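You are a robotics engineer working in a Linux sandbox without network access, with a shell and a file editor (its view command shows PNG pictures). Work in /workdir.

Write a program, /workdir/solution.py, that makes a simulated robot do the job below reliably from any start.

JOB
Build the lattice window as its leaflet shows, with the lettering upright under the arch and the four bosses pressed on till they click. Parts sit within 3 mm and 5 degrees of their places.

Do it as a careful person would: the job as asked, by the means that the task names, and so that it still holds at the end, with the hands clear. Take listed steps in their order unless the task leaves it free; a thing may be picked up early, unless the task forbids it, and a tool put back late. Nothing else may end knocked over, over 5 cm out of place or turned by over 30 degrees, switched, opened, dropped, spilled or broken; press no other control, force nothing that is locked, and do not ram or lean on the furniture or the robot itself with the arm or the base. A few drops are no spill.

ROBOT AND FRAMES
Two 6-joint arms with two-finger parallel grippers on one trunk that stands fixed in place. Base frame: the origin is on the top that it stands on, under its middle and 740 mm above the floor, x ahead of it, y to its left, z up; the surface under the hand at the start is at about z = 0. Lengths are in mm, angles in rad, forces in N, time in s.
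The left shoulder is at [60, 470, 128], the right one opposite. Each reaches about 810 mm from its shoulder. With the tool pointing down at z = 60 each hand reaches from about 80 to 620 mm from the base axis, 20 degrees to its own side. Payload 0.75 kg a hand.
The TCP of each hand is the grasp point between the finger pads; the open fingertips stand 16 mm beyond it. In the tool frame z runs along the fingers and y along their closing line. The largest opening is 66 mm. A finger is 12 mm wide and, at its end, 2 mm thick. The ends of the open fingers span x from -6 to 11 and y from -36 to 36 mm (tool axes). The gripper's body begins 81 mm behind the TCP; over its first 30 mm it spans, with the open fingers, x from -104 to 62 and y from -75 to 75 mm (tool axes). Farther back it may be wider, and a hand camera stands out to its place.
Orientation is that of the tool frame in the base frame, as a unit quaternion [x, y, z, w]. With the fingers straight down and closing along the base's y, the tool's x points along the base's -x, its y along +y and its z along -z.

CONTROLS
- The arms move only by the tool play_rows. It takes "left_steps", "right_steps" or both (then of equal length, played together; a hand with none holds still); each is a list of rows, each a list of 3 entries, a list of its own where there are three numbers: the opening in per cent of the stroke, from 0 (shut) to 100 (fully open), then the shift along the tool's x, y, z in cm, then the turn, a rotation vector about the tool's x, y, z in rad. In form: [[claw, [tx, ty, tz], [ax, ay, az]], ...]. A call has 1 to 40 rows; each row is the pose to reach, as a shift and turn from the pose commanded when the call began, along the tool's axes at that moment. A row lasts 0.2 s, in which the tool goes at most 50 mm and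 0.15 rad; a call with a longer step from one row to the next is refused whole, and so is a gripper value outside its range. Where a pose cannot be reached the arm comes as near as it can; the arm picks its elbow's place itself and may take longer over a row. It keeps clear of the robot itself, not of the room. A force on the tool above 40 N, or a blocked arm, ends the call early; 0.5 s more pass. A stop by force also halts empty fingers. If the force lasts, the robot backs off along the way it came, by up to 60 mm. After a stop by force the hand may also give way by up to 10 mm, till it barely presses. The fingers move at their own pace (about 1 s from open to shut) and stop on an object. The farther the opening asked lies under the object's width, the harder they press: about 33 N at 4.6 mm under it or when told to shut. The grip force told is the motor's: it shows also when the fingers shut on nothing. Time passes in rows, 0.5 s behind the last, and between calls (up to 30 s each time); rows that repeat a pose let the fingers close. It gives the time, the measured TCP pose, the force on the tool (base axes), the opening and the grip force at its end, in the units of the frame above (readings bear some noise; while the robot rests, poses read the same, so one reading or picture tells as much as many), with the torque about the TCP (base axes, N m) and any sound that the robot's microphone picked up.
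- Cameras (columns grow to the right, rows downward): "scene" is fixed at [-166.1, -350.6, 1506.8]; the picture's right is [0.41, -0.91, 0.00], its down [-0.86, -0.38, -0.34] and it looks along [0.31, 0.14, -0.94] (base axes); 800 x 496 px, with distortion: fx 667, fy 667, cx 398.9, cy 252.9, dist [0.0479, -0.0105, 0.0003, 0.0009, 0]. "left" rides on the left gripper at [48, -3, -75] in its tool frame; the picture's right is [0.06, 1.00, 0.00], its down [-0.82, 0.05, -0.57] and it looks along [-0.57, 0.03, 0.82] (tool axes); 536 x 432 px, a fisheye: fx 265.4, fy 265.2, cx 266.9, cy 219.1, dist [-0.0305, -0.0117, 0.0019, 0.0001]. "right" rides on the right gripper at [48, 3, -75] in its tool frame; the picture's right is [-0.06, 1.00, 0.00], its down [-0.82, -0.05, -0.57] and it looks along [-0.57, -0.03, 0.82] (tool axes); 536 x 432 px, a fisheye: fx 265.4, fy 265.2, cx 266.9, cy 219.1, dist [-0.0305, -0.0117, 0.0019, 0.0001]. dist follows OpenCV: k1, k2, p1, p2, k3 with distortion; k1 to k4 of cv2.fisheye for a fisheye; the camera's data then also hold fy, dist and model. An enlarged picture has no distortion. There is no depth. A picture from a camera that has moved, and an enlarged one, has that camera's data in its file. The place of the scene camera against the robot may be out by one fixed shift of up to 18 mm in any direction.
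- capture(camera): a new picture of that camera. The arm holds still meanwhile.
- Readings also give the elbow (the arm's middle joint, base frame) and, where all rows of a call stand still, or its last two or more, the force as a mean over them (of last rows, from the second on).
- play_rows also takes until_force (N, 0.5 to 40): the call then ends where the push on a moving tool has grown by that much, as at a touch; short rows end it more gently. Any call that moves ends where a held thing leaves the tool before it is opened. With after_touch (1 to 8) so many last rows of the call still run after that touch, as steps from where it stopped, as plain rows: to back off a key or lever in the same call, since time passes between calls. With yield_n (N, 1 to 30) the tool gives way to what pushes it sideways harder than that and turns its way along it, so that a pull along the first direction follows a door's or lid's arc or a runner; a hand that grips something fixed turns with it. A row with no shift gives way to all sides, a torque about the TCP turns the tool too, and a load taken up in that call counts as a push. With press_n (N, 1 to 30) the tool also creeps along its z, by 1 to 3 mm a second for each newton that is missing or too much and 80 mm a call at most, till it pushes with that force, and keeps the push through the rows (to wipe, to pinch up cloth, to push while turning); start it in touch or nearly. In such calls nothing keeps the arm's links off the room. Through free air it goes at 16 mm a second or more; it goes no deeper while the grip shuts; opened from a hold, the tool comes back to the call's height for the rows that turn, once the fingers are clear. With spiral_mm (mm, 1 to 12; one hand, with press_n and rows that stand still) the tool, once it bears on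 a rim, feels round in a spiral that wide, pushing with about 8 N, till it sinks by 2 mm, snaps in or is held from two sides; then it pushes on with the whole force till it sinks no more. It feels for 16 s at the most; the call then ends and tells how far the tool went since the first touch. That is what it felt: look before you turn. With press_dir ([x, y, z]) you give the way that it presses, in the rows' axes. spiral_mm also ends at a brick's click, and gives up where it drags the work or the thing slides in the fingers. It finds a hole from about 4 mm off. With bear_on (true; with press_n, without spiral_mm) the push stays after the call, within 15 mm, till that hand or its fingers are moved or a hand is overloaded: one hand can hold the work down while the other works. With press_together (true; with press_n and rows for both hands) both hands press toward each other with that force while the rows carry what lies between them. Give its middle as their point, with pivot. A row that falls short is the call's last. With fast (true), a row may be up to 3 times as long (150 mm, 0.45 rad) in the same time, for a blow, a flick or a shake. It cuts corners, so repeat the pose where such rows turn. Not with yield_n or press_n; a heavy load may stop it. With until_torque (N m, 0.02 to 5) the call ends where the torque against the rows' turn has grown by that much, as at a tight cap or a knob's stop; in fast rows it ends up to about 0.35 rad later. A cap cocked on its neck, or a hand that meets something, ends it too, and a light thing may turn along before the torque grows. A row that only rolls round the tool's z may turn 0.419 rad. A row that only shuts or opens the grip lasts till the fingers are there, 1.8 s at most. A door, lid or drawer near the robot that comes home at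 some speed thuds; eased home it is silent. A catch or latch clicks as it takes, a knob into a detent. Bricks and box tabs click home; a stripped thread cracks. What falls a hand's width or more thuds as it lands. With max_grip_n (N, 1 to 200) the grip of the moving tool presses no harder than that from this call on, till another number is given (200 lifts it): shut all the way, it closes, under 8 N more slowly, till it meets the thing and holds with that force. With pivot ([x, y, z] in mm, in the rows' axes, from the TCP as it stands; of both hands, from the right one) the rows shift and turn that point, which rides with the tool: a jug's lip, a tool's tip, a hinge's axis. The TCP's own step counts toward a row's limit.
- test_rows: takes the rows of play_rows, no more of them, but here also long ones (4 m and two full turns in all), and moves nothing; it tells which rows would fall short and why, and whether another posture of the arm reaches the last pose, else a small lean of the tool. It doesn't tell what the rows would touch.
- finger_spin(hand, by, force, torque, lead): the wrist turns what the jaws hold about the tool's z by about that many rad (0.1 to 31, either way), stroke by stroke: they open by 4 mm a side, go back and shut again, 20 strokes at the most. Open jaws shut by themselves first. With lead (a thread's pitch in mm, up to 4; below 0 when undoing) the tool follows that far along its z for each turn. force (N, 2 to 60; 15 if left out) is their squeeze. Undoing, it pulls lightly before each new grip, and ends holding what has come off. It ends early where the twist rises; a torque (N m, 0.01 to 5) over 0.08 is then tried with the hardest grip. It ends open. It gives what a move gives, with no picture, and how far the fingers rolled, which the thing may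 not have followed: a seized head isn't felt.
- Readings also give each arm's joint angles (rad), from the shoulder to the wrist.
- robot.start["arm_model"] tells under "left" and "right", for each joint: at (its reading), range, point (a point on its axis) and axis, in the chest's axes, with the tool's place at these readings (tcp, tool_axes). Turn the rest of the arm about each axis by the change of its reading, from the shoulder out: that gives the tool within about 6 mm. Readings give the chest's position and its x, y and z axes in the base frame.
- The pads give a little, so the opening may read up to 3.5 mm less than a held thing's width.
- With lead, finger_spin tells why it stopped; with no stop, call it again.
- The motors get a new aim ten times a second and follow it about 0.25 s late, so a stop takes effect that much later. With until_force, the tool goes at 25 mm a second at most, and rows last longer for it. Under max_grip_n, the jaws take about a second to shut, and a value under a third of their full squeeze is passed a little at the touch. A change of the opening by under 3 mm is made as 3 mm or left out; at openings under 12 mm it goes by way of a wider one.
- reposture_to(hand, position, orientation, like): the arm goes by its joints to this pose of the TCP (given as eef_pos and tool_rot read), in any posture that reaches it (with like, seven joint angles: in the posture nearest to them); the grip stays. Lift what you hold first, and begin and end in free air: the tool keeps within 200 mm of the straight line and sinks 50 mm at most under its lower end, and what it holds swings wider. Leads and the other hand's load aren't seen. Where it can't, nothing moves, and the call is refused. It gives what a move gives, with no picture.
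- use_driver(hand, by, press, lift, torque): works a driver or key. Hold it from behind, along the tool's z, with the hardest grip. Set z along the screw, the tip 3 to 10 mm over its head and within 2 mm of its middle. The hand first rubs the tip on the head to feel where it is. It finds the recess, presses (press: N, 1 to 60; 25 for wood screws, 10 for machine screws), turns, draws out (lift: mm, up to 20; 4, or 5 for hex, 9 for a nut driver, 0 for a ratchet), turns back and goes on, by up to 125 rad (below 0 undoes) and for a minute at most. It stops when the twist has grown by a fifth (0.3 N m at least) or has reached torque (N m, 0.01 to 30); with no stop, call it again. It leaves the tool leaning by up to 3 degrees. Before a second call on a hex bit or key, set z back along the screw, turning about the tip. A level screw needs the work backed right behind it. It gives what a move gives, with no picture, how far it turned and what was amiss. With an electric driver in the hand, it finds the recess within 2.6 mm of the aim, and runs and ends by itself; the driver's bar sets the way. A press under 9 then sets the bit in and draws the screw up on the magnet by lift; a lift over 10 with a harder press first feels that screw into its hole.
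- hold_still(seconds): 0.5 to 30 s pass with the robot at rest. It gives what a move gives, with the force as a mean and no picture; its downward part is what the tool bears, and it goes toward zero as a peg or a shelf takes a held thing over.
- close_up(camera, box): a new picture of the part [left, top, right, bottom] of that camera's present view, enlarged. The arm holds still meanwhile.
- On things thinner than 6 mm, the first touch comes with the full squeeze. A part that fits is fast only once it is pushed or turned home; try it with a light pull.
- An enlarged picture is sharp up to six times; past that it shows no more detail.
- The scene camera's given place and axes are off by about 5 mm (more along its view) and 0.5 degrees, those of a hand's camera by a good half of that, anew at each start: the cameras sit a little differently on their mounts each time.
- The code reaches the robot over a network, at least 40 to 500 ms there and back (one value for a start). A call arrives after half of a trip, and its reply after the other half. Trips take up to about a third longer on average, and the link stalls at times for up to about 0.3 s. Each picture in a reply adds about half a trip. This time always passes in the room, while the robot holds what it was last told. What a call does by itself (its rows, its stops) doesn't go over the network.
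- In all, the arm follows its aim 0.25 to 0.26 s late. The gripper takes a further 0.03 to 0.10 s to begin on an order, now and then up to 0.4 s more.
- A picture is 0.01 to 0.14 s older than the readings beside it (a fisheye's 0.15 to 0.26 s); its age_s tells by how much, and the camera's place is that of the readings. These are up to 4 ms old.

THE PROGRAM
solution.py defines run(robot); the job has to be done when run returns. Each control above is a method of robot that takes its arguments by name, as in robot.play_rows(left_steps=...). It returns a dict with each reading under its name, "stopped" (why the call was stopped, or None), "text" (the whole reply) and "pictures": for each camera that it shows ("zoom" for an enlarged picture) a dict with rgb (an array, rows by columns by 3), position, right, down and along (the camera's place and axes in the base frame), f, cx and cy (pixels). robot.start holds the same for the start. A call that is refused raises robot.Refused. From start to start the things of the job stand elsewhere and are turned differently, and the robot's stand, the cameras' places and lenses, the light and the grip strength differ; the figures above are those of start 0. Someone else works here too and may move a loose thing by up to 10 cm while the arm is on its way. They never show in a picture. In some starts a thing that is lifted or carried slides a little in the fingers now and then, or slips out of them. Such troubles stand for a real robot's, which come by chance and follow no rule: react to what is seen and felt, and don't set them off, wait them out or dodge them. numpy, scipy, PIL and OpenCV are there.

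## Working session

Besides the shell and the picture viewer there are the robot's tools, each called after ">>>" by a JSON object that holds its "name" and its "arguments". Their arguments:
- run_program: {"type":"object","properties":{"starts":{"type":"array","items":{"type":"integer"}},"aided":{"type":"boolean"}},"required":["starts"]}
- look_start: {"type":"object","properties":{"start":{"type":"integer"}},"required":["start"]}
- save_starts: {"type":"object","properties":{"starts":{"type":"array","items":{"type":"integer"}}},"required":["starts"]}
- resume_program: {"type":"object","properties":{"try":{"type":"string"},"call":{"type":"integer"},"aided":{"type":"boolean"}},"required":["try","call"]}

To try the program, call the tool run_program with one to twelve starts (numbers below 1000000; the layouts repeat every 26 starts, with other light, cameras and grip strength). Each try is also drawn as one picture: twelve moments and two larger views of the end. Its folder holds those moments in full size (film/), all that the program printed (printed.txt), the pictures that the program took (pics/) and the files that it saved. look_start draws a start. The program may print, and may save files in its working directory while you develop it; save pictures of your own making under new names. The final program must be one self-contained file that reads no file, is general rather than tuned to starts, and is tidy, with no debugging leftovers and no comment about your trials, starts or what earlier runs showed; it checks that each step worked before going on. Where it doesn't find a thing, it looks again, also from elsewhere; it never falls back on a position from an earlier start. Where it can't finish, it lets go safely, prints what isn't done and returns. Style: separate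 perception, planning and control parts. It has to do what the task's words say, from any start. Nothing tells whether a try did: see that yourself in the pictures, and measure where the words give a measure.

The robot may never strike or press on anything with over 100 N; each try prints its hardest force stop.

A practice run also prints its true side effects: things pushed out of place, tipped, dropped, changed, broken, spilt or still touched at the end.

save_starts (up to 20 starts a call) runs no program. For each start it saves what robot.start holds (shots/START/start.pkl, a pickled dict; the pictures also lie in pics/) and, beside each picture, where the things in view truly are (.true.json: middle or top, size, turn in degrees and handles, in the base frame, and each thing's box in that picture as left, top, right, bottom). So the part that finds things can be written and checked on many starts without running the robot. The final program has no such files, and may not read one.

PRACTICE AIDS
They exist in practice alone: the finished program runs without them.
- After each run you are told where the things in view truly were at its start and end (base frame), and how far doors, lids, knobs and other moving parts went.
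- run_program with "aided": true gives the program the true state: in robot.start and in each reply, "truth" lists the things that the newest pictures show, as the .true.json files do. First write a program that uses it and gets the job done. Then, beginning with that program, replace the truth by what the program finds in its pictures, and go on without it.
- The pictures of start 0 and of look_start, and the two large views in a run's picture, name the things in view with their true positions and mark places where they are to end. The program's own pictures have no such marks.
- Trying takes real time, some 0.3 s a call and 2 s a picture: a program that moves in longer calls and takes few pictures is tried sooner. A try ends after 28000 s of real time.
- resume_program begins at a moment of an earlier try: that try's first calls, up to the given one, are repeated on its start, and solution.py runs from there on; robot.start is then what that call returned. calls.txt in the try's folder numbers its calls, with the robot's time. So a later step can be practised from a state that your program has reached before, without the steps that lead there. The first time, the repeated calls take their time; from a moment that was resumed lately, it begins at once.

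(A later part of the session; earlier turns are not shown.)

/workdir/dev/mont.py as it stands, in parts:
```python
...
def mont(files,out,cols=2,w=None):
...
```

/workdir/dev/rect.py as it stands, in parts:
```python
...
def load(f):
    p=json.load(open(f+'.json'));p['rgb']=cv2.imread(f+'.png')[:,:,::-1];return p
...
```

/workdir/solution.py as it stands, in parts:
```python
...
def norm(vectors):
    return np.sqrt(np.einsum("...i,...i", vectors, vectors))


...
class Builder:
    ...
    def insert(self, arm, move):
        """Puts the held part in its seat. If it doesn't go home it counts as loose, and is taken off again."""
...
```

>>> {"name": "run_program", "arguments": {"starts": [124,125,126,127,128,129,130,131,132,133,134,135]}}

```text
start 124: the program ran to its end; ended at 1205 s after 712 calls; force stops 0; side effects: none; picture: runs/056_start124/film.png
truly, at the start (base frame, mm): long lattice bar middle [158.0, 83.0, 8.0], turned -97.0 degrees; long lattice bar middle [248.0, 328.0, 8.0], turned -91.0 degrees; long lattice bar middle [55.0, 247.0, 8.0], turned 110.0 degrees; flowered lattice bar middle [372.0, -494.0, 8.0], turned -116.0 degrees; flowered lattice bar middle [222.0, -251.0, 8.0], turned 1.0 degrees; flowered lattice bar middle [279.0, -290.0, 8.0], turned 175.0 degrees; flowered lattice bar middle [80.0, -106.0, 8.0], turned -149.0 degrees; window jamb middle [326.0, -386.0, 8.0], turned 0.0 degrees; window jamb middle [552.0, -449.0, 8.0], turned 59.0 degrees; window sill middle [364.0, 339.0, 8.0], turned 80.0 degrees; arched lintel middle [465.0, 312.0, 8.0], turned -92.0 degrees; corner boss middle [460.0, 13.0, 8.0], turned -64.0 degrees; corner boss middle [259.0, -169.0, 8.0], turned -76.0 degrees;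 corner boss middle [467.0, -170.0, 8.0], turned -25.0 degrees; corner boss middle [284.0, -498.0, 8.0], turned -105.0 degrees; window frame middle [320.0, 0.0, 24.0], turned -90.0 degrees
truly, at the end (base frame, mm): long lattice bar middle [359.0, 1.0, 14.0], turned -90.0 degrees; long lattice bar middle [283.0, 1.0, 14.0], turned -90.0 degrees; long lattice bar middle [321.0, 1.0, 14.0], turned 90.0 degrees; flowered lattice bar middle [321.0, -18.0, 14.0], turned 180.0 degrees; flowered lattice bar middle [321.0, -56.0, 14.0], turned 0.0 degrees; flowered lattice bar middle [320.0, 20.0, 14.0], turned -180.0 degrees; flowered lattice bar middle [321.0, 57.0, 14.0], turned 180.0 degrees; window jamb middle [320.0, -102.0, 30.0], turned 0.0 degrees; window jamb middle [320.0, 104.0, 30.0], turned 180.0 degrees; window sill middle [237.0, 1.0, 30.0], turned -90.0 degrees; arched lintel middle [416.0, 1.0, 30.0], turned -90.0 degrees; corner boss middle [405.0, 104.0, 47.0], turned -61.0 degrees; corner boss middle [237.0, -102.0, 47.0], turned -68.0 degrees; corner boss middle [405.0, -102.0, 47.0], turned -35.0 degrees; corner boss middle [237.0, 104.0, 47.0], turned 4.0 degrees
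The window is built.

start 125: the program ran to its end; ended at 1084 s after 608 calls; force stops 0; side effects: none; picture: runs/056_start125/film.png
truly, at the start (base frame, mm): long lattice bar middle [114.0, 143.0, 8.0], turned -86.0 degrees; long lattice bar middle [215.0, 166.0, 8.0], turned -86.0 degrees; long lattice bar middle [159.0, 249.0, 8.0], turned 95.0 degrees; flowered lattice bar middle [181.0, -314.0, 8.0], turned 53.0 degrees; flowered lattice bar middle [540.0, -457.0, 8.0], turned 95.0 degrees; flowered lattice bar middle [417.0, -321.0, 8.0], turned 12.0 degrees; flowered lattice bar middle [322.0, -449.0, 8.0], turned -1.0 degrees; window jamb middle [372.0, -494.0, 8.0], turned 0.0 degrees; window jamb middle [261.0, -631.0, 8.0], turned 88.0 degrees; window sill middle [350.0, 179.0, 8.0], turned 96.0 degrees; arched lintel middle [452.0, 256.0, 8.0], turned -87.0 degrees; corner boss middle [271.0, -324.0, 8.0], turned -166.0 degrees; corner boss middle [393.0, -256.0, 8.0], turned -7.0 degrees; corner boss middle [414.0, -604.0, 8.0], turned 86.0 degrees; window frame middle [320.0, -100.0, 24.0], turned -90.0 degrees; window leaflet middle [630.0, -53.0, 133.0], turned -81.0 degrees
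truly, at the end (base frame, mm): long lattice bar middle [359.0, -101.0, 14.0], turned -90.0 degrees; long lattice bar middle [321.0, -101.0, 14.0], turned -90.0 degrees; long lattice bar middle [283.0, -101.0, 14.0], turned 90.0 degrees; flowered lattice bar middle [321.0, -82.0, 14.0], turned 0.0 degrees; flowered lattice bar middle [322.0, -158.0, 14.0], turned 180.0 degrees; flowered lattice bar middle [321.0, -44.0, 14.0], turned 0.0 degrees; flowered lattice bar middle [322.0, -120.0, 14.0], turned 0.0 degrees; window jamb middle [321.0, -204.0, 30.0], turned 0.0 degrees; window jamb middle [322.0, 2.0, 30.0], turned -180.0 degrees; window sill middle [237.0, -101.0, 30.0], turned -90.0 degrees; arched lintel middle [418.0, -100.0, 30.0], turned -90.0 degrees; corner boss middle [405.0, 2.0, 47.0], turned -155.0 degrees; corner boss middle [405.0, -204.0, 47.0], turned -2.0 degrees; corner boss middle [237.0, -204.0, 47.0], turned 153.0 degrees; corner boss middle [237.0, 2.0, 47.0], turned -130.0 degrees; window frame middle [321.0, -101.0, 24.0], turned -90.0 degrees
The window is built.

start 126: the program ran to its end; ended at 1259 s after 741 calls; force stops 0; side effects: none; picture: runs/056_start126/film.png
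truly, at the start (base frame, mm): long lattice bar middle [201.0, 383.0, 8.0], turned -93.0 degrees; long lattice bar middle [270.0, 337.0, 8.0], turned -98.0 degrees; long lattice bar middle [351.0, 432.0, 8.0], turned 87.0 degrees; flowered lattice bar middle [272.0, -43.0, 8.0], turned 3.0 degrees; flowered lattice bar middle [342.0, -219.0, 8.0], turned -178.0 degrees; flowered lattice bar middle [354.0, -156.0, 8.0], turned 178.0 degrees; flowered lattice bar middle [533.0, -190.0, 8.0], turned -110.0 degrees; window jamb middle [277.0, -283.0, 8.0], turned 1.0 degrees; window jamb middle [270.0, -346.0, 8.0], turned 6.0 degrees; window sill middle [79.0, 177.0, 8.0], turned -53.0 degrees; arched lintel middle [431.0, 445.0, 8.0], turned -91.0 degrees; corner boss middle [353.0, -102.0, 8.0], turned -83.0 degrees; corner boss middle [467.0, -120.0, 8.0], turned 29.0 degrees; corner boss middle [220.0, -89.0, 8.0], turned -123.0 degrees; corner boss middle [281.0, -468.0, 8.0], turned 27.0 degrees; window frame middle [320.0, 100.0, 24.0], turned -90.0 degrees
truly, at the end (base frame, mm): long lattice bar middle [358.0, 100.0, 14.0], turned -90.0 degrees; long lattice bar middle [320.0, 100.0, 14.0], turned -90.0 degrees; long lattice bar middle [282.0, 99.0, 14.0], turned 91.0 degrees; flowered lattice bar middle [319.0, 157.0, 14.0], turned 0.0 degrees; flowered lattice bar middle [320.0, 43.0, 14.0], turned 0.0 degrees; flowered lattice bar middle [320.0, 81.0, 14.0], turned 0.0 degrees; flowered lattice bar middle [320.0, 118.0, 14.0], turned 0.0 degrees; window jamb middle [319.0, 202.0, 30.0], turned -180.0 degrees; window jamb middle [320.0, -4.0, 30.0], turned 0.0 degrees; window sill middle [236.0, 98.0, 30.0], turned -90.0 degrees; arched lintel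 middle [416.0, 99.0, 30.0], turned -90.0 degrees; corner boss middle [403.0, 203.0, 47.0], turned -45.0 degrees; corner boss middle [405.0, -3.0, 47.0], turned 43.0 degrees; corner boss middle [235.0, 202.0, 47.0], turned -113.0 degrees; corner boss middle [237.0, -4.0, 47.0], turned 83.0 degrees; window frame middle [320.0, 100.0, 24.0], turned -90.0 degrees
The window is built.

start 127: the program ran to its end; ended at 1429 s after 676 calls; force stops 0; side effects: none; picture: runs/056_start127/film.png
truly, at the start (base frame, mm): long lattice bar middle [242.0, 374.0, 8.0], turned -109.0 degrees; long lattice bar middle [93.0, 141.0, 8.0], turned 47.0 degrees; long lattice bar middle [330.0, 295.0, 8.0], turned -93.0 degrees; flowered lattice bar middle [199.0, -166.0, 8.0], turned 162.0 degrees; flowered lattice bar middle [421.0, -220.0, 8.0], turned 4.0 degrees; flowered lattice bar middle [526.0, -389.0, 8.0], turned -151.0 degrees; flowered lattice bar middle [143.0, -287.0, 8.0], turned 156.0 degrees; window jamb middle [320.0, -412.0, 8.0], turned -15.0 degrees; window jamb middle [299.0, -562.0, 8.0], turned -18.0 degrees; window sill middle [376.0, 315.0, 8.0], turned -93.0 degrees; arched lintel middle [494.0, 312.0, 8.0], turned -67.0 degrees; corner boss middle [425.0, -168.0, 8.0], turned 172.0 degrees; corner boss middle [501.0, 38.0, 8.0], turned 8.0 degrees; corner boss middle [405.0, -279.0, 8.0], turned -136.0 degrees; corner boss middle [367.0, -346.0, 8.0], turned -97.0 degrees; window frame middle [320.0, 0.0, 24.0], turned -90.0 degrees
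truly, at the end (base frame, mm): long lattice bar middle [321.0, 1.0, 14.0], turned -90.0 degrees; long lattice bar middle [359.0, 1.0, 14.0], turned 90.0 degrees; long lattice bar middle [283.0, 1.0, 14.0], turned -90.0 degrees; flowered lattice bar middle [321.0, -57.0, 14.0], turned 180.0 degrees; flowered lattice bar middle [321.0, 20.0, 14.0], turned 0.0 degrees; flowered lattice bar middle [321.0, -19.0, 14.0], turned 0.0 degrees; flowered lattice bar middle [321.0, 58.0, 14.0], turned 0.0 degrees; window jamb middle [321.0, 103.0, 30.0], turned -180.0 degrees; window jamb middle [321.0, -103.0, 30.0], turned 0.0 degrees; window sill middle [237.0, 0.0, 30.0], turned -90.0 degrees; arched lintel middle [417.0, 1.0, 30.0], turned -90.0 degrees; corner boss middle [237.0, 104.0, 47.0], turned -180.0 degrees; corner boss middle [405.0, 103.0, 47.0], turned 10.0 degrees; corner boss middle [404.0, -103.0, 47.0], turned -115.0 degrees; corner boss middle [236.0, -102.0, 47.0], turned -43.0 degrees
Trying again, since the jamb slipped out of the fingers.
The window is built.

start 128: the program ran to its end; ended at 1210 s after 706 calls; force stops 0; side effects: none; picture: runs/056_start128/film.png
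truly, at the start (base frame, mm): long lattice bar middle [223.0, 386.0, 8.0], turned -91.0 degrees; long lattice bar middle [59.0, 193.0, 8.0], turned -34.0 degrees; long lattice bar middle [288.0, 412.0, 8.0], turned 90.0 degrees; flowered lattice bar middle [255.0, -140.0, 8.0], turned 0.0 degrees; flowered lattice bar middle [403.0, -5.0, 8.0], turned 84.0 degrees; flowered lattice bar middle [297.0, -275.0, 8.0], turned -9.0 degrees; flowered lattice bar middle [492.0, -272.0, 8.0], turned -35.0 degrees; window jamb middle [167.0, -333.0, 8.0], turned 6.0 degrees; window jamb middle [273.0, -488.0, 8.0], turned 39.0 degrees; window sill middle [369.0, 395.0, 8.0], turned 79.0 degrees; arched lintel middle [489.0, 437.0, 8.0], turned 93.0 degrees; corner boss middle [388.0, -150.0, 8.0], turned 1.0 degrees; corner boss middle [325.0, -192.0, 8.0], turned -123.0 degrees; corner boss middle [327.0, -101.0, 8.0], turned -9.0 degrees; corner boss middle [141.0, -164.0, 8.0], turned 6.0 degrees; window frame middle [270.0, 50.0, 24.0], turned -90.0 degrees
truly, at the end (base frame, mm): long lattice bar middle [308.0, 50.0, 14.0], turned -90.0 degrees; long lattice bar middle [270.0, 50.0, 14.0], turned -90.0 degrees; long lattice bar middle [232.0, 50.0, 14.0], turned 90.0 degrees; flowered lattice bar middle [269.0, -8.0, 14.0], turned 0.0 degrees; flowered lattice bar middle [271.0, 107.0, 14.0], turned 180.0 degrees; flowered lattice bar middle [269.0, 30.0, 14.0], turned 0.0 degrees; flowered lattice bar middle [269.0, 69.0, 14.0], turned -180.0 degrees; window jamb middle [270.0, 153.0, 30.0], turned -180.0 degrees; window jamb middle [270.0, -53.0, 30.0], turned 0.0 degrees; window sill middle [186.0, 49.0, 30.0], turned -90.0 degrees; arched lintel middle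 [366.0, 51.0, 30.0], turned -90.0 degrees; corner boss middle [354.0, -53.0, 47.0], turned -82.0 degrees; corner boss middle [186.0, -53.0, 47.0], turned -89.0 degrees; corner boss middle [186.0, 153.0, 47.0], turned -22.0 degrees; corner boss middle [354.0, 153.0, 47.0], turned 57.0 degrees
Trying again, since the jamb slipped out of the fingers.
The window is built.

start 129: the program ran to its end; ended at 1374 s after 732 calls; force stops 0; side effects: none; picture: runs/056_start129/film.png
truly, at the start (base frame, mm): long lattice bar middle [57.0, 125.0, 8.0], turned -153.0 degrees; long lattice bar middle [226.0, 326.0, 8.0], turned 73.0 degrees; long lattice bar middle [307.0, 336.0, 8.0], turned -92.0 degrees; flowered lattice bar middle [283.0, -156.0, 8.0], turned -175.0 degrees; flowered lattice bar middle [262.0, -474.0, 8.0], turned 138.0 degrees; flowered lattice bar middle [274.0, -275.0, 8.0], turned 178.0 degrees; flowered lattice bar middle [270.0, -220.0, 8.0], turned 5.0 degrees; window jamb middle [277.0, -321.0, 8.0], turned -2.0 degrees; window jamb middle [292.0, -379.0, 8.0], turned -4.0 degrees; window sill middle [402.0, 399.0, 8.0], turned -106.0 degrees; arched lintel middle [528.0, 377.0, 8.0], turned -99.0 degrees; corner boss middle [445.0, -38.0, 8.0], turned -85.0 degrees; corner boss middle [537.0, -262.0, 8.0], turned 166.0 degrees; corner boss middle [478.0, 57.0, 8.0], turned 57.0 degrees; corner boss middle [398.0, -211.0, 8.0], turned 37.0 degrees; window frame middle [320.0, 50.0, 24.0], turned -90.0 degrees
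truly, at the end (base frame, mm): long lattice bar middle [359.0, 51.0, 14.0], turned -90.0 degrees; long lattice bar middle [321.0, 51.0, 14.0], turned 90.0 degrees; long lattice bar middle [283.0, 51.0, 14.0], turned -90.0 degrees; flowered lattice bar middle [321.0, 70.0, 14.0], turned 180.0 degrees; flowered lattice bar middle [320.0, 108.0, 14.0], turned 0.0 degrees; flowered lattice bar middle [321.0, 32.0, 14.0], turned 0.0 degrees; flowered lattice bar middle [321.0, -6.0, 14.0], turned 0.0 degrees; window jamb middle [321.0, 154.0, 30.0], turned 180.0 degrees; window jamb middle [322.0, -52.0, 30.0], turned 0.0 degrees; window sill middle [237.0, 52.0, 30.0], turned -90.0 degrees; arched lintel middle [417.0, 51.0, 30.0], turned -90.0 degrees; corner boss middle [405.0, -52.0, 47.0], turned -47.0 degrees; corner boss middle [237.0, 154.0, 47.0], turned 133.0 degrees; corner boss middle [405.0, 154.0, 47.0], turned 75.0 degrees; corner boss middle [237.0, -52.0, 47.0], turned 61.0 degrees
Trying again, since the flowered bar slipped out of the fingers.
Trying again, since the jamb is not where it was.
The window is built.

start 130: the program ran to its end; ended at 1534 s after 841 calls; force stops 0; side effects: none; picture: runs/056_start130/film.png
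truly, at the start (base frame, mm): long lattice bar middle [141.0, 124.0, 8.0], turned 99.0 degrees; long lattice bar middle [235.0, 265.0, 8.0], turned -63.0 degrees; long lattice bar middle [315.0, 143.0, 8.0], turned 90.0 degrees; flowered lattice bar middle [265.0, -320.0, 8.0], turned 12.0 degrees; flowered lattice bar middle [123.0, -134.0, 8.0], turned 155.0 degrees; flowered lattice bar middle [480.0, -147.0, 8.0], turned -107.0 degrees; flowered lattice bar middle [270.0, -408.0, 8.0], turned -2.0 degrees; window jamb middle [294.0, -473.0, 8.0], turned -6.0 degrees; window jamb middle [198.0, -631.0, 8.0], turned -63.0 degrees; window sill middle [383.0, 245.0, 8.0], turned 92.0 degrees; arched lintel middle [448.0, 253.0, 8.0], turned -88.0 degrees; corner boss middle [552.0, -470.0, 8.0], turned 141.0 degrees; corner boss middle [349.0, -619.0, 8.0], turned -49.0 degrees; corner boss middle [390.0, -332.0, 8.0], turned -71.0 degrees; corner boss middle [456.0, -566.0, 8.0], turned -36.0 degrees; window frame middle [320.0, -100.0, 24.0], turned -90.0 degrees
truly, at the end (base frame, mm): long lattice bar middle [359.0, -100.0, 14.0], turned 90.0 degrees; long lattice bar middle [321.0, -100.0, 14.0], turned -90.0 degrees; long lattice bar middle [284.0, -100.0, 14.0], turned 90.0 degrees; flowered lattice bar middle [322.0, -157.0, 14.0], turned 0.0 degrees; flowered lattice bar middle [322.0, -81.0, 14.0], turned 0.0 degrees; flowered lattice bar middle [322.0, -43.0, 14.0], turned 180.0 degrees; flowered lattice bar middle [321.0, -119.0, 14.0], turned 0.0 degrees; window jamb middle [321.0, -203.0, 30.0], turned 0.0 degrees; window jamb middle [322.0, 3.0, 30.0], turned 0.0 degrees; window sill middle [237.0, -101.0, 30.0], turned -90.0 degrees; arched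 lintel middle [417.0, -100.0, 30.0], turned -90.0 degrees; corner boss middle [405.0, 3.0, 47.0], turned -178.0 degrees; corner boss middle [237.0, -203.0, 47.0], turned 23.0 degrees; corner boss middle [405.0, -203.0, 47.0], turned -64.0 degrees; corner boss middle [237.0, 3.0, 47.0], turned 46.0 degrees; window frame middle [321.0, -100.0, 24.0], turned -90.0 degrees
Trying again, since the left arm was stopped: stopped in row 3 (left hand): the held thing left the tool; the commanded pose is now the measured one.
Trying again, since the fingers do not get down beside the boss.
The window is built.

start 131: the program ran to its end; ended at 1194 s after 626 calls; force stops 0; side effects: none; picture: runs/056_start131/film.png
truly, at the start (base frame, mm): long lattice bar middle [282.0, 280.0, 8.0], turned 77.0 degrees; long lattice bar middle [81.0, 201.0, 8.0], turned -82.0 degrees; long lattice bar middle [154.0, 266.0, 8.0], turned -108.0 degrees; flowered lattice bar middle [479.0, -382.0, 8.0], turned 42.0 degrees; flowered lattice bar middle [156.0, 45.0, 8.0], turned 85.0 degrees; flowered lattice bar middle [247.0, -205.0, 8.0], turned -176.0 degrees; flowered lattice bar middle [254.0, -382.0, 8.0], turned -156.0 degrees; window jamb middle [189.0, -155.0, 8.0], turned 4.0 degrees; window jamb middle [276.0, -535.0, 8.0], turned -34.0 degrees; window sill middle [378.0, 333.0, 8.0], turned -89.0 degrees; arched lintel middle [459.0, 355.0, 8.0], turned -90.0 degrees; corner boss middle [471.0, 6.0, 8.0], turned -5.0 degrees; corner boss middle [464.0, -122.0, 8.0], turned -153.0 degrees; corner boss middle [314.0, -254.0, 8.0], turned -6.0 degrees; corner boss middle [455.0, -478.0, 8.0], turned 64.0 degrees; window frame middle [320.0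, 0.0, 24.0], turned -90.0 degrees
truly, at the end (base frame, mm): long lattice bar middle [320.0, 1.0, 14.0], turned 90.0 degrees; long lattice bar middle [358.0, 1.0, 14.0], turned -90.0 degrees; long lattice bar middle [282.0, 1.0, 14.0], turned -90.0 degrees; flowered lattice bar middle [319.0, 20.0, 14.0], turned 0.0 degrees; flowered lattice bar middle [320.0, 58.0, 14.0], turned -180.0 degrees; flowered lattice bar middle [320.0, -18.0, 14.0], turned -180.0 degrees; flowered lattice bar middle [320.0, -56.0, 14.0], turned 180.0 degrees; window jamb middle [320.0, 104.0, 30.0], turned -180.0 degrees; window jamb middle [320.0, -102.0, 30.0], turned 0.0 degrees; window sill middle [236.0, 1.0, 30.0], turned -90.0 degrees; arched lintel middle [416.0, 2.0, 30.0], turned -90.0 degrees; corner boss middle [404.0, 104.0, 47.0], turned -52.0 degrees; corner boss middle [236.0, 104.0, 47.0], turned -49.0 degrees; corner boss middle [236.0, -102.0, 47.0], turned 24.0 degrees; corner boss middle [404.0, -102.0, 47.0], turned 117.0 degrees
The window is built.

start 132: the program ran to its end; ended at 1476 s after 801 calls; force stops 0; side effects: none; picture: runs/056_start132/film.png
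truly, at the start (base frame, mm): long lattice bar middle [45.0, 137.0, 8.0], turned 156.0 degrees; long lattice bar middle [189.0, 341.0, 8.0], turned -112.0 degrees; long lattice bar middle [265.0, 382.0, 8.0], turned -84.0 degrees; flowered lattice bar middle [216.0, -131.0, 8.0], turned 13.0 degrees; flowered lattice bar middle [510.0, -271.0, 8.0], turned -17.0 degrees; flowered lattice bar middle [301.0, -481.0, 8.0], turned -142.0 degrees; flowered lattice bar middle [190.0, -244.0, 8.0], turned -174.0 degrees; window jamb middle [257.0, -346.0, 8.0], turned 1.0 degrees; window jamb middle [284.0, -389.0, 8.0], turned 0.0 degrees; window sill middle [328.0, 360.0, 8.0], turned -90.0 degrees; arched lintel middle [397.0, 366.0, 8.0], turned -88.0 degrees; corner boss middle [396.0, -119.0, 8.0], turned -32.0 degrees; corner boss middle [407.0, -24.0, 8.0], turned 83.0 degrees; corner boss middle [411.0, -452.0, 8.0], turned 21.0 degrees; corner boss middle [345.0, -189.0, 8.0], turned 6.0 degrees; window leaflet middle [574.0, 103.0, 133.0], turned -99.0 degrees
truly, at the end (base frame, mm): long lattice bar middle [231.0, 51.0, 14.0], turned 90.0 degrees; long lattice bar middle [307.0, 51.0, 14.0], turned -90.0 degrees; long lattice bar middle [269.0, 51.0, 14.0], turned -90.0 degrees; flowered lattice bar middle [269.0, 31.0, 14.0], turned 0.0 degrees; flowered lattice bar middle [269.0, 70.0, 14.0], turned 0.0 degrees; flowered lattice bar middle [270.0, -6.0, 14.0], turned -180.0 degrees; flowered lattice bar middle [269.0, 107.0, 14.0], turned 0.0 degrees; window jamb middle [268.0, 154.0, 30.0], turned -180.0 degrees; window jamb middle [269.0, -52.0, 30.0], turned 0.0 degrees; window sill middle [185.0, 50.0, 30.0], turned -90.0 degrees; arched lintel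 middle [365.0, 51.0, 30.0], turned -90.0 degrees; corner boss middle [185.0, 154.0, 47.0], turned -23.0 degrees; corner boss middle [353.0, 154.0, 47.0], turned 116.0 degrees; corner boss middle [186.0, -52.0, 47.0], turned 89.0 degrees; corner boss middle [354.0, -52.0, 47.0], turned 23.0 degrees
The window is built.

start 133: the program ran to its end; ended at 1218 s after 650 calls; force stops 0; side effects: none; picture: runs/056_start133/film.png
truly, at the start (base frame, mm): long lattice bar middle [290.0, 256.0, 8.0], turned 93.0 degrees; long lattice bar middle [244.0, 227.0, 8.0], turned -90.0 degrees; long lattice bar middle [107.0, 71.0, 8.0], turned -82.0 degrees; flowered lattice bar middle [115.0, -167.0, 8.0], turned -118.0 degrees; flowered lattice bar middle [195.0, -285.0, 8.0], turned 5.0 degrees; flowered lattice bar middle [229.0, -400.0, 8.0], turned 6.0 degrees; flowered lattice bar middle [571.0, -474.0, 8.0], turned 89.0 degrees; window jamb middle [334.0, -480.0, 8.0], turned -11.0 degrees; window jamb middle [291.0, -588.0, 8.0], turned -161.0 degrees; window sill middle [346.0, 342.0, 8.0], turned 83.0 degrees; arched lintel middle [507.0, 270.0, 8.0], turned -129.0 degrees; corner boss middle [430.0, -342.0, 8.0], turned -110.0 degrees; corner boss middle [472.0, -159.0, 8.0], turned 54.0 degrees; corner boss middle [490.0, -495.0, 8.0], turned 86.0 degrees; corner boss middle [486.0, -541.0, 8.0], turned -173.0 degrees; window frame middle [320.0, -100.0, 24.0], turned -90.0 degrees
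truly, at the end (base frame, mm): long lattice bar middle [283.0, -99.0, 14.0], turned 90.0 degrees; long lattice bar middle [321.0, -99.0, 14.0], turned -90.0 degrees; long lattice bar middle [359.0, -99.0, 14.0], turned -90.0 degrees; flowered lattice bar middle [322.0, -119.0, 14.0], turned 180.0 degrees; flowered lattice bar middle [322.0, -42.0, 14.0], turned 0.0 degrees; flowered lattice bar middle [322.0, -80.0, 14.0], turned 0.0 degrees; flowered lattice bar middle [322.0, -156.0, 14.0], turned 180.0 degrees; window jamb middle [321.0, -202.0, 30.0], turned 0.0 degrees; window jamb middle [322.0, 4.0, 30.0], turned -180.0 degrees; window sill middle [237.0, -100.0, 30.0], turned -90.0 degrees; arched lintel middle [418.0, -99.0, 30.0], turned -90.0 degrees; corner boss middle [405.0, 4.0, 47.0], turned -77.0 degrees; corner boss middle [237.0, -202.0, 47.0], turned -46.0 degrees; corner boss middle [405.0, -202.0, 47.0], turned 136.0 degrees; corner boss middle [237.0, 4.0, 47.0], turned -95.0 degrees; window frame middle [321.0, -99.0, 24.0], turned -90.0 degrees
Trying again, since the long bar is not where it was.
The window is built.

start 134: the program ran to its end; ended at 1284 s after 653 calls; force stops 0; side effects: none; picture: runs/056_start134/film.png
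truly, at the start (base frame, mm): long lattice bar middle [130.0, 274.0, 8.0], turned -102.0 degrees; long lattice bar middle [278.0, 266.0, 8.0], turned 92.0 degrees; long lattice bar middle [213.0, 239.0, 8.0], turned -89.0 degrees; flowered lattice bar middle [305.0, -190.0, 8.0], turned 0.0 degrees; flowered lattice bar middle [263.0, -241.0, 8.0], turned 9.0 degrees; flowered lattice bar middle [357.0, -298.0, 8.0], turned 1.0 degrees; flowered lattice bar middle [183.0, -339.0, 8.0], turned -7.0 degrees; window jamb middle [437.0, -415.0, 8.0], turned -23.0 degrees; window jamb middle [300.0, -550.0, 8.0], turned 163.0 degrees; window sill middle [365.0, 329.0, 8.0], turned -90.0 degrees; arched lintel middle [453.0, 293.0, 8.0], turned -93.0 degrees; corner boss middle [357.0, -156.0, 8.0], turned -5.0 degrees; corner boss middle [649.0, -302.0, 8.0], turned 158.0 degrees; corner boss middle [427.0, -166.0, 8.0], turned 88.0 degrees; corner boss middle [187.0, -121.0, 8.0], turned 111.0 degrees; window frame middle [320.0, 0.0, 24.0], turned -90.0 degrees
truly, at the end (base frame, mm): long lattice bar middle [358.0, 0.0, 14.0], turned -90.0 degrees; long lattice bar middle [282.0, 1.0, 14.0], turned 90.0 degrees; long lattice bar middle [320.0, 0.0, 14.0], turned -90.0 degrees; flowered lattice bar middle [321.0, -19.0, 14.0], turned 0.0 degrees; flowered lattice bar middle [321.0, 20.0, 14.0], turned 0.0 degrees; flowered lattice bar middle [320.0, 57.0, 14.0], turned 0.0 degrees; flowered lattice bar middle [321.0, -56.0, 14.0], turned 0.0 degrees; window jamb middle [321.0, 103.0, 30.0], turned 179.0 degrees; window jamb middle [321.0, -103.0, 30.0], turned 180.0 degrees; window sill middle [237.0, 1.0, 30.0], turned -90.0 degrees; arched lintel middle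 [417.0, -1.0, 30.0], turned -90.0 degrees; corner boss middle [404.0, -103.0, 47.0], turned 0.0 degrees; corner boss middle [237.0, 104.0, 47.0], turned -162.0 degrees; corner boss middle [236.0, -102.0, 47.0], turned 48.0 degrees; corner boss middle [405.0, 103.0, 47.0], turned 157.0 degrees
Trying again, since the fingers do not get down beside the boss.
The window is built.

start 135: the program ran to its end; ended at 1372 s after 747 calls; force stops 0; side effects: none; picture: runs/056_start135/film.png
truly, at the start (base frame, mm): long lattice bar middle [138.0, 104.0, 8.0], turned 76.0 degrees; long lattice bar middle [231.0, 525.0, 8.0], turned 117.0 degrees; long lattice bar middle [311.0, 366.0, 8.0], turned 86.0 degrees; flowered lattice bar middle [300.0, -88.0, 8.0], turned -7.0 degrees; flowered lattice bar middle [302.0, -182.0, 8.0], turned 166.0 degrees; flowered lattice bar middle [74.0, -65.0, 8.0], turned -87.0 degrees; flowered lattice bar middle [415.0, -126.0, 8.0], turned 95.0 degrees; window jamb middle [290.0, -257.0, 8.0], turned 3.0 degrees; window jamb middle [219.0, -365.0, 8.0], turned -17.0 degrees; window sill middle [378.0, 410.0, 8.0], turned -90.0 degrees; arched lintel middle [439.0, 444.0, 8.0], turned -88.0 degrees; corner boss middle [475.0, 79.0, 8.0], turned -148.0 degrees; corner boss middle [374.0, -406.0, 8.0], turned -64.0 degrees; corner boss middle [458.0, -55.0, 8.0], turned 97.0 degrees; corner boss middle [602.0, -223.0, 8.0], turned -56.0 degrees; window frame middle [320.0, 100.0, 24.0], turned -90.0 degrees
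truly, at the end (base frame, mm): long lattice bar middle [319.0, 100.0, 14.0], turned 90.0 degrees; long lattice bar middle [357.0, 100.0, 14.0], turned 90.0 degrees; long lattice bar middle [281.0, 99.0, 14.0], turned 90.0 degrees; flowered lattice bar middle [319.0, 156.0, 14.0], turned 0.0 degrees; flowered lattice bar middle [320.0, 43.0, 14.0], turned -180.0 degrees; flowered lattice bar middle [319.0, 118.0, 14.0], turned 0.0 degrees; flowered lattice bar middle [319.0, 81.0, 14.0], turned -180.0 degrees; window jamb middle [319.0, -4.0, 30.0], turned 0.0 degrees; window jamb middle [319.0, 202.0, 30.0], turned -180.0 degrees; window sill middle [235.0, 98.0, 30.0], turned -90.0 degrees; arched lintel middle [416.0, 100.0, 30.0], turned -90.0 degrees; corner boss middle [403.0, 203.0, 47.0], turned 22.0 degrees; corner boss middle [236.0, -4.0, 47.0], turned -2.0 degrees; corner boss middle [404.0, -3.0, 47.0], turned 85.0 degrees; corner boss middle [235.0, 202.0, 47.0], turned -157.0 degrees; window frame middle [320.0, 100.0, 24.0], turned -90.0 degrees
Trying again, since the jamb is not where it was.
The window is built.
```

>>> {"name": "run_program", "arguments": {"starts": [136,137]}}

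```text
start 136: the program ran to its end; ended at 1368 s after 775 calls; force stops 0; side effects: none; picture: runs/057_start136/film.png
truly, at the start (base frame, mm): long lattice bar middle [238.0, 395.0, 8.0], turned -91.0 degrees; long lattice bar middle [289.0, 371.0, 8.0], turned 77.0 degrees; long lattice bar middle [124.0, 269.0, 8.0], turned 46.0 degrees; flowered lattice bar middle [316.0, -50.0, 8.0], turned -3.0 degrees; flowered lattice bar middle [226.0, -105.0, 8.0], turned 14.0 degrees; flowered lattice bar middle [292.0, -279.0, 8.0], turned -175.0 degrees; flowered lattice bar middle [302.0, -448.0, 8.0], turned -28.0 degrees; window jamb middle [482.0, -398.0, 8.0], turned -94.0 degrees; window jamb middle [299.0, -342.0, 8.0], turned 8.0 degrees; window sill middle [390.0, 441.0, 8.0], turned -84.0 degrees; arched lintel middle [539.0, 449.0, 8.0], turned -114.0 degrees; corner boss middle [477.0, -190.0, 8.0], turned 104.0 degrees; corner boss middle [539.0, -197.0, 8.0], turned -74.0 degrees; corner boss middle [424.0, -94.0, 8.0], turned -135.0 degrees; window frame middle [320.0, 100.0, 24.0], turned -90.0 degrees; window leaflet middle [626.0, 58.0, 133.0], turned -87.0 degrees
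truly, at the end (base frame, mm): long lattice bar middle [359.0, 101.0, 14.0], turned -90.0 degrees; long lattice bar middle [283.0, 101.0, 14.0], turned 90.0 degrees; long lattice bar middle [321.0, 101.0, 14.0], turned 90.0 degrees; flowered lattice bar middle [320.0, 82.0, 14.0], turned 180.0 degrees; flowered lattice bar middle [322.0, 158.0, 14.0], turned 180.0 degrees; flowered lattice bar middle [322.0, 120.0, 14.0], turned 0.0 degrees; flowered lattice bar middle [321.0, 44.0, 14.0], turned 180.0 degrees; window jamb middle [321.0, 204.0, 30.0], turned 0.0 degrees; window jamb middle [321.0, -2.0, 30.0], turned 0.0 degrees; window sill middle [238.0, 101.0, 30.0], turned -90.0 degrees; arched lintel middle [417.0, 102.0, 30.0], turned -90.0 degrees; corner boss middle [405.0, 204.0, 47.0], turned 5.0 degrees; corner boss middle [405.0, -2.0, 47.0], turned 83.0 degrees; corner boss middle [237.0, 204.0, 47.0], turned 132.0 degrees; corner boss middle [237.0, -2.0, 47.0], turned -100.0 degrees; window frame middle [321.0, 101.0, 24.0], turned -90.0 degrees
The window is built.

start 137: the program ran to its end; ended at 1423 s after 760 calls; force stops 0; side effects: none; picture: runs/057_start137/film.png
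truly, at the start (base frame, mm): long lattice bar middle [133.0, 190.0, 8.0], turned -99.0 degrees; long lattice bar middle [240.0, 400.0, 8.0], turned 98.0 degrees; long lattice bar middle [293.0, 289.0, 8.0], turned -95.0 degrees; flowered lattice bar middle [276.0, -509.0, 8.0], turned -29.0 degrees; flowered lattice bar middle [329.0, -240.0, 8.0], turned 5.0 degrees; flowered lattice bar middle [566.0, -435.0, 8.0], turned 98.0 degrees; flowered lattice bar middle [381.0, -166.0, 8.0], turned 4.0 degrees; window jamb middle [296.0, -405.0, 8.0], turned -10.0 degrees; window jamb middle [302.0, -295.0, 8.0], turned 7.0 degrees; window sill middle [381.0, 343.0, 8.0], turned -88.0 degrees; arched lintel middle [444.0, 383.0, 8.0], turned -90.0 degrees; corner boss middle [515.0, -236.0, 8.0], turned -73.0 degrees; corner boss middle [452.0, -30.0, 8.0], turned -63.0 degrees; corner boss middle [123.0, -213.0, 8.0], turned 165.0 degrees; corner boss middle [507.0, -285.0, 8.0], turned -70.0 degrees; window frame middle [320.0, 0.0, 24.0], turned -90.0 degrees
truly, at the end (base frame, mm): long lattice bar middle [284.0, -1.0, 14.0], turned -90.0 degrees; long lattice bar middle [359.0, -1.0, 14.0], turned 90.0 degrees; long lattice bar middle [322.0, -1.0, 14.0], turned -90.0 degrees; flowered lattice bar middle [321.0, 18.0, 14.0], turned 0.0 degrees; flowered lattice bar middle [321.0, -58.0, 14.0], turned 0.0 degrees; flowered lattice bar middle [321.0, 57.0, 14.0], turned 0.0 degrees; flowered lattice bar middle [321.0, -20.0, 14.0], turned 0.0 degrees; window jamb middle [321.0, -104.0, 30.0], turned 0.0 degrees; window jamb middle [321.0, 102.0, 30.0], turned -180.0 degrees; window sill middle [238.0, -1.0, 30.0], turned -90.0 degrees; arched lintel middle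 [417.0, -1.0, 30.0], turned -90.0 degrees; corner boss middle [237.0, -104.0, 47.0], turned -36.0 degrees; corner boss middle [405.0, 102.0, 47.0], turned 27.0 degrees; corner boss middle [405.0, -104.0, 47.0], turned 121.0 degrees; corner boss middle [237.0, 102.0, 47.0], turned 4.0 degrees
Trying again, since the flowered bar is not where it was.
The window is built.
```

```bash
cd /workdir; ls runs/056_start130/pics | tail -12; ls runs/056_start130/pics | wc -l; cat dev/mont.py; cat runs/056_start130/pics/$(ls runs/056_start130/pics | grep json | tail -1) | head -c 600
```

```text
858_left.json
858_left.png
859_zoom.json
859_zoom.png
866_left.json
866_left.png
867_zoom.json
867_zoom.png
882_left.json
882_left.png
884_left.json
884_left.png
428
import sys,cv2,numpy as np
def mont(files,out,cols=2,w=None):
    ims=[cv2.imread(f) if isinstance(f,str) else f for f in files]
    if w: ims=[cv2.resize(i,(w,int(i.shape[0]*w/i.shape[1])),interpolation=cv2.INTER_AREA if w<i.shape[1] else cv2.INTER_CUBIC) for i in ims]
    W=max(i.shape[1] for i in ims)
    rows=[]
    for k in range(0,len(ims),cols):
        g=ims[k:k+cols];H=max(i.shape[0] for i in g)
        r=np.zeros((H,W*cols,3),np.uint8)
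        for j,i in enumerate(g): r[:i.shape[0],j*W:j*W+i.shape[1]]=i
        rows.append(r)
    cv2.imwrite(out,np.vstack(rows))
if __name__=='__main__':
    mont(sys.argv[4:],sys.argv[1],int(sys.argv[2]),int(sys.argv[3]) or None)
{"position": [384.0, 50.3, 179.9], "right": [0.9149, 0.4013, -0.0437], "down": [0.3221, -0.6605, 0.6782], "along": [0.2432, -0.6345, -0.7335], "f": 265.4, "cx": 266.9, "cy": 219.1, "fy": 265.2, "dist": [-0.0305, -0.0117, 0.0019, 0.0001], "model": "fisheye", "age_s": 0.258}
```

```bash
cd /workdir && cat > dev/lettering.py <<'E'
import json,glob,cv2,numpy as np,sys
sys.path.insert(0,'dev')
from mont import mont
F={128:(270,50),129:(321,51),130:(321,-100),131:(320,1),132:(269,51),133:(321,-99),134:(321,0),135:(320,100),136:(321,101),137:(321,-1)}
out=[]
for s,(fx,fy) in F.items():
    d=glob.glob(f'runs/05[67]_start{s}')[0]
    js=sorted(glob.glob(d+'/pics/*_left.json')+glob.glob(d+'/pics/*_right.json'),key=lambda f:int(f.split('/')[-1].split('_')[0]))[-24:]
    best=None
    for j in js:
        c=json.load(open(j));R=np.array([c['right'],c['down'],c['along']]);p=np.array(c['position'])
        q=(np.array([[fx-84,fy-40,38],[fx-84,fy+40,38]])-p)@R.T
        ang=np.arccos(q[:,2]/np.linalg.norm(q,axis=1)).max()
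        cost=np.linalg.norm(q,axis=1).mean()+1000*(ang>0.85)+400*((q[:,1]/q[:,2]).max()>-0.1)
        if best is None or cost<best[0]: best=(cost,j,c,R,p)
    _,j,c,R,p=best
    v,u=np.mgrid[0:480,0:560]
    P=np.stack([fx+130-v/2,fy+140-u/2,np.full(u.shape,38.)],-1)
    q=(P-p)@R.T;r=np.hypot(q[...,0],q[...,1]);t=np.arctan2(r,q[...,2]);k=c['dist']
    td=t*(1+k[0]*t**2+k[1]*t**4+k[2]*t**6+k[3]*t**8)
    im=cv2.remap(cv2.imread(j[:-4]+'png'),(c['cx']+c['f']*td*q[...,0]/r).astype('f4'),(c['cy']+c['fy']*td*q[...,1]/r).astype('f4'),cv2.INTER_CUBIC)
    cv2.putText(im,str(s),(5,25),0,0.9,(255,255,255),2);out.append(im)
mont(out,'dev/lettering.png',4,380)
E
python3 dev/lettering.py; cmp solution.py dev/final_055.py && cmp solution.py runs/057_start137/solution.py && echo same; grep -n "#" solution.py | grep -v "# ====" | cut -c1-150
```

```text
same
22:# Geometry
110:# The kit: shapes of the parts (origin in the middle of the underside, x along the part)
381:# The shapes of a part upright, on its side and upside down. A boss then leans on its rim or stands on its cap.
385:# The leaflet's steps in their order: the seats of each kind of part, in the frame's axes.
393:# How far above its seat a part first meets the rim of its slot or the tip of its pin.
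398:# Perception
401:# Stretches colours away from that of the table, from which pine differs in hue more than in brightness.
405:# The inner outline of a finger in the tool's axes, with y counted from its pad.
712:            # What is grey is mostly the robot or the leaflet, and may hide what another picture shows.
740:            # The frame's walnut is as red as that only where it is dark.
746:            # The sheen on top of a bar takes from its colour what it adds to its lightness.
1097:# Planning
1105:    # How large the errors may be: shift and tilt of the base, zeros of the joints, shift and turn of the camera.
1315:# The ways to stand the fingertips on the flange of a boss, astride its cap; pushed on the cap, it can tilt and jam.
1316:# Leaning fingertips touch with their rear edge, so they stand further ahead.
1320:# The places along each wooden part at which the fingers may take it, and what each costs.
1323:# How far the hand may lean back to seat a part, or just to fetch it out of a corner, and what that costs.
1381:    # How far the hand rolls a boss in each posture: on to its side, and from there till it falls upright.
1549:# Control
1578:    # By how much the command has to lead each joint while its angle falls, and while it rises.
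1580:    # How far each joint has to run for its friction to be the same each time.
1582:    # The torque of each joint for each rad by which it is held back, in N mm.
1822:# The job
1831:    # Views of the frame from which an arm learns its errors: turn and lean of the hand, height of its tips.
1834:    # Views of the table: bearing from the shoulder towards the robot's middle, distance, turn of the hand.
```

View /workdir/dev/lettering.png

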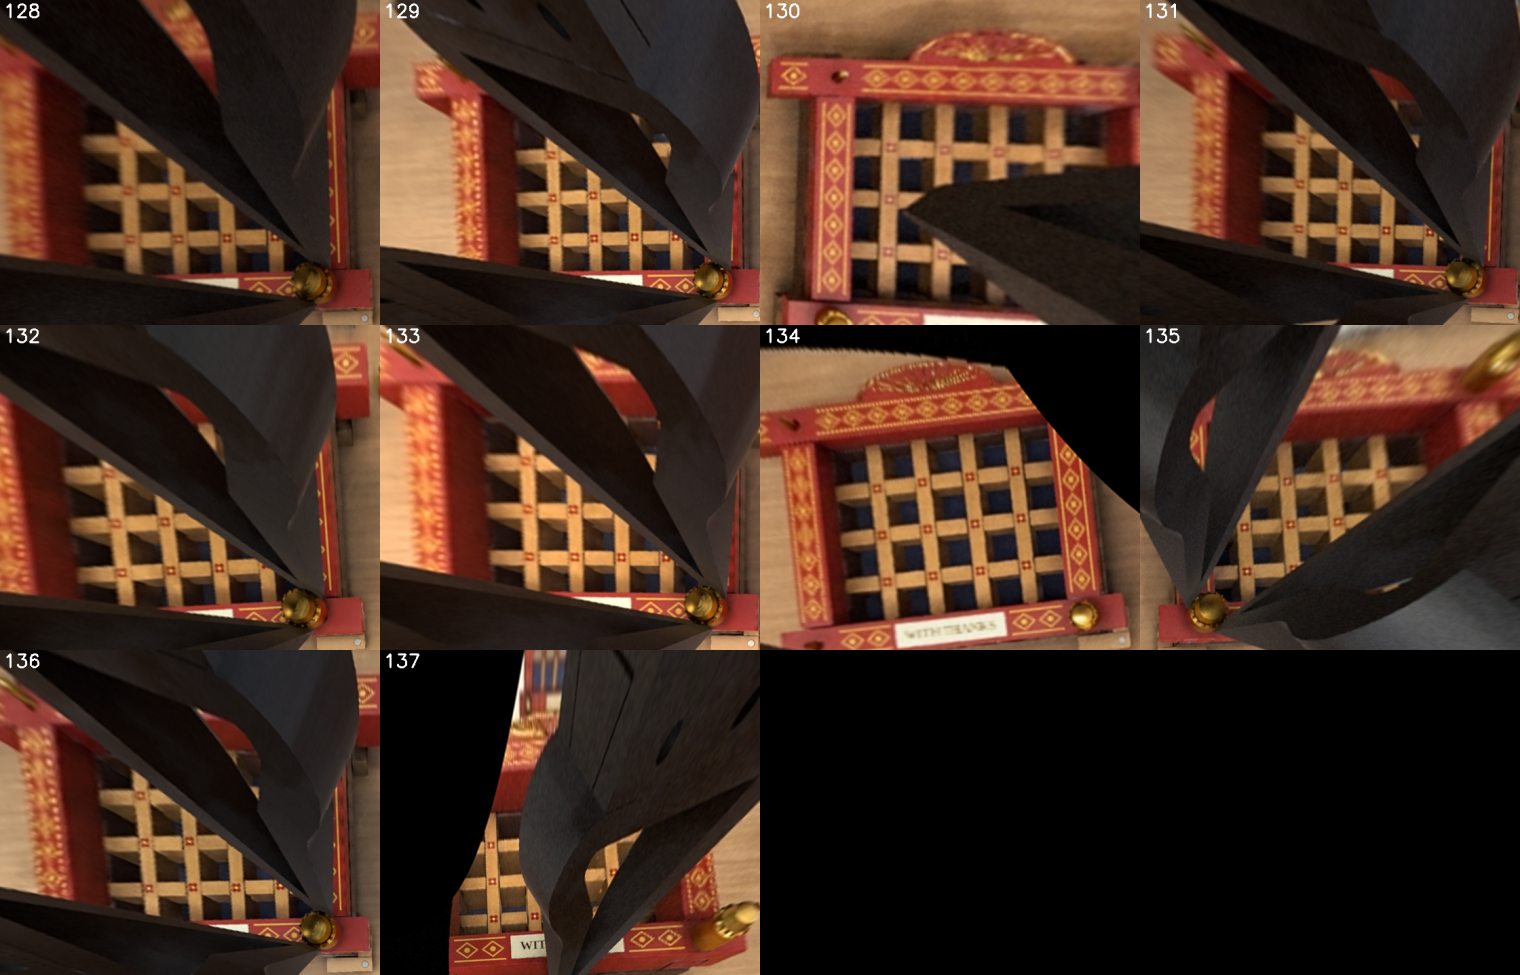

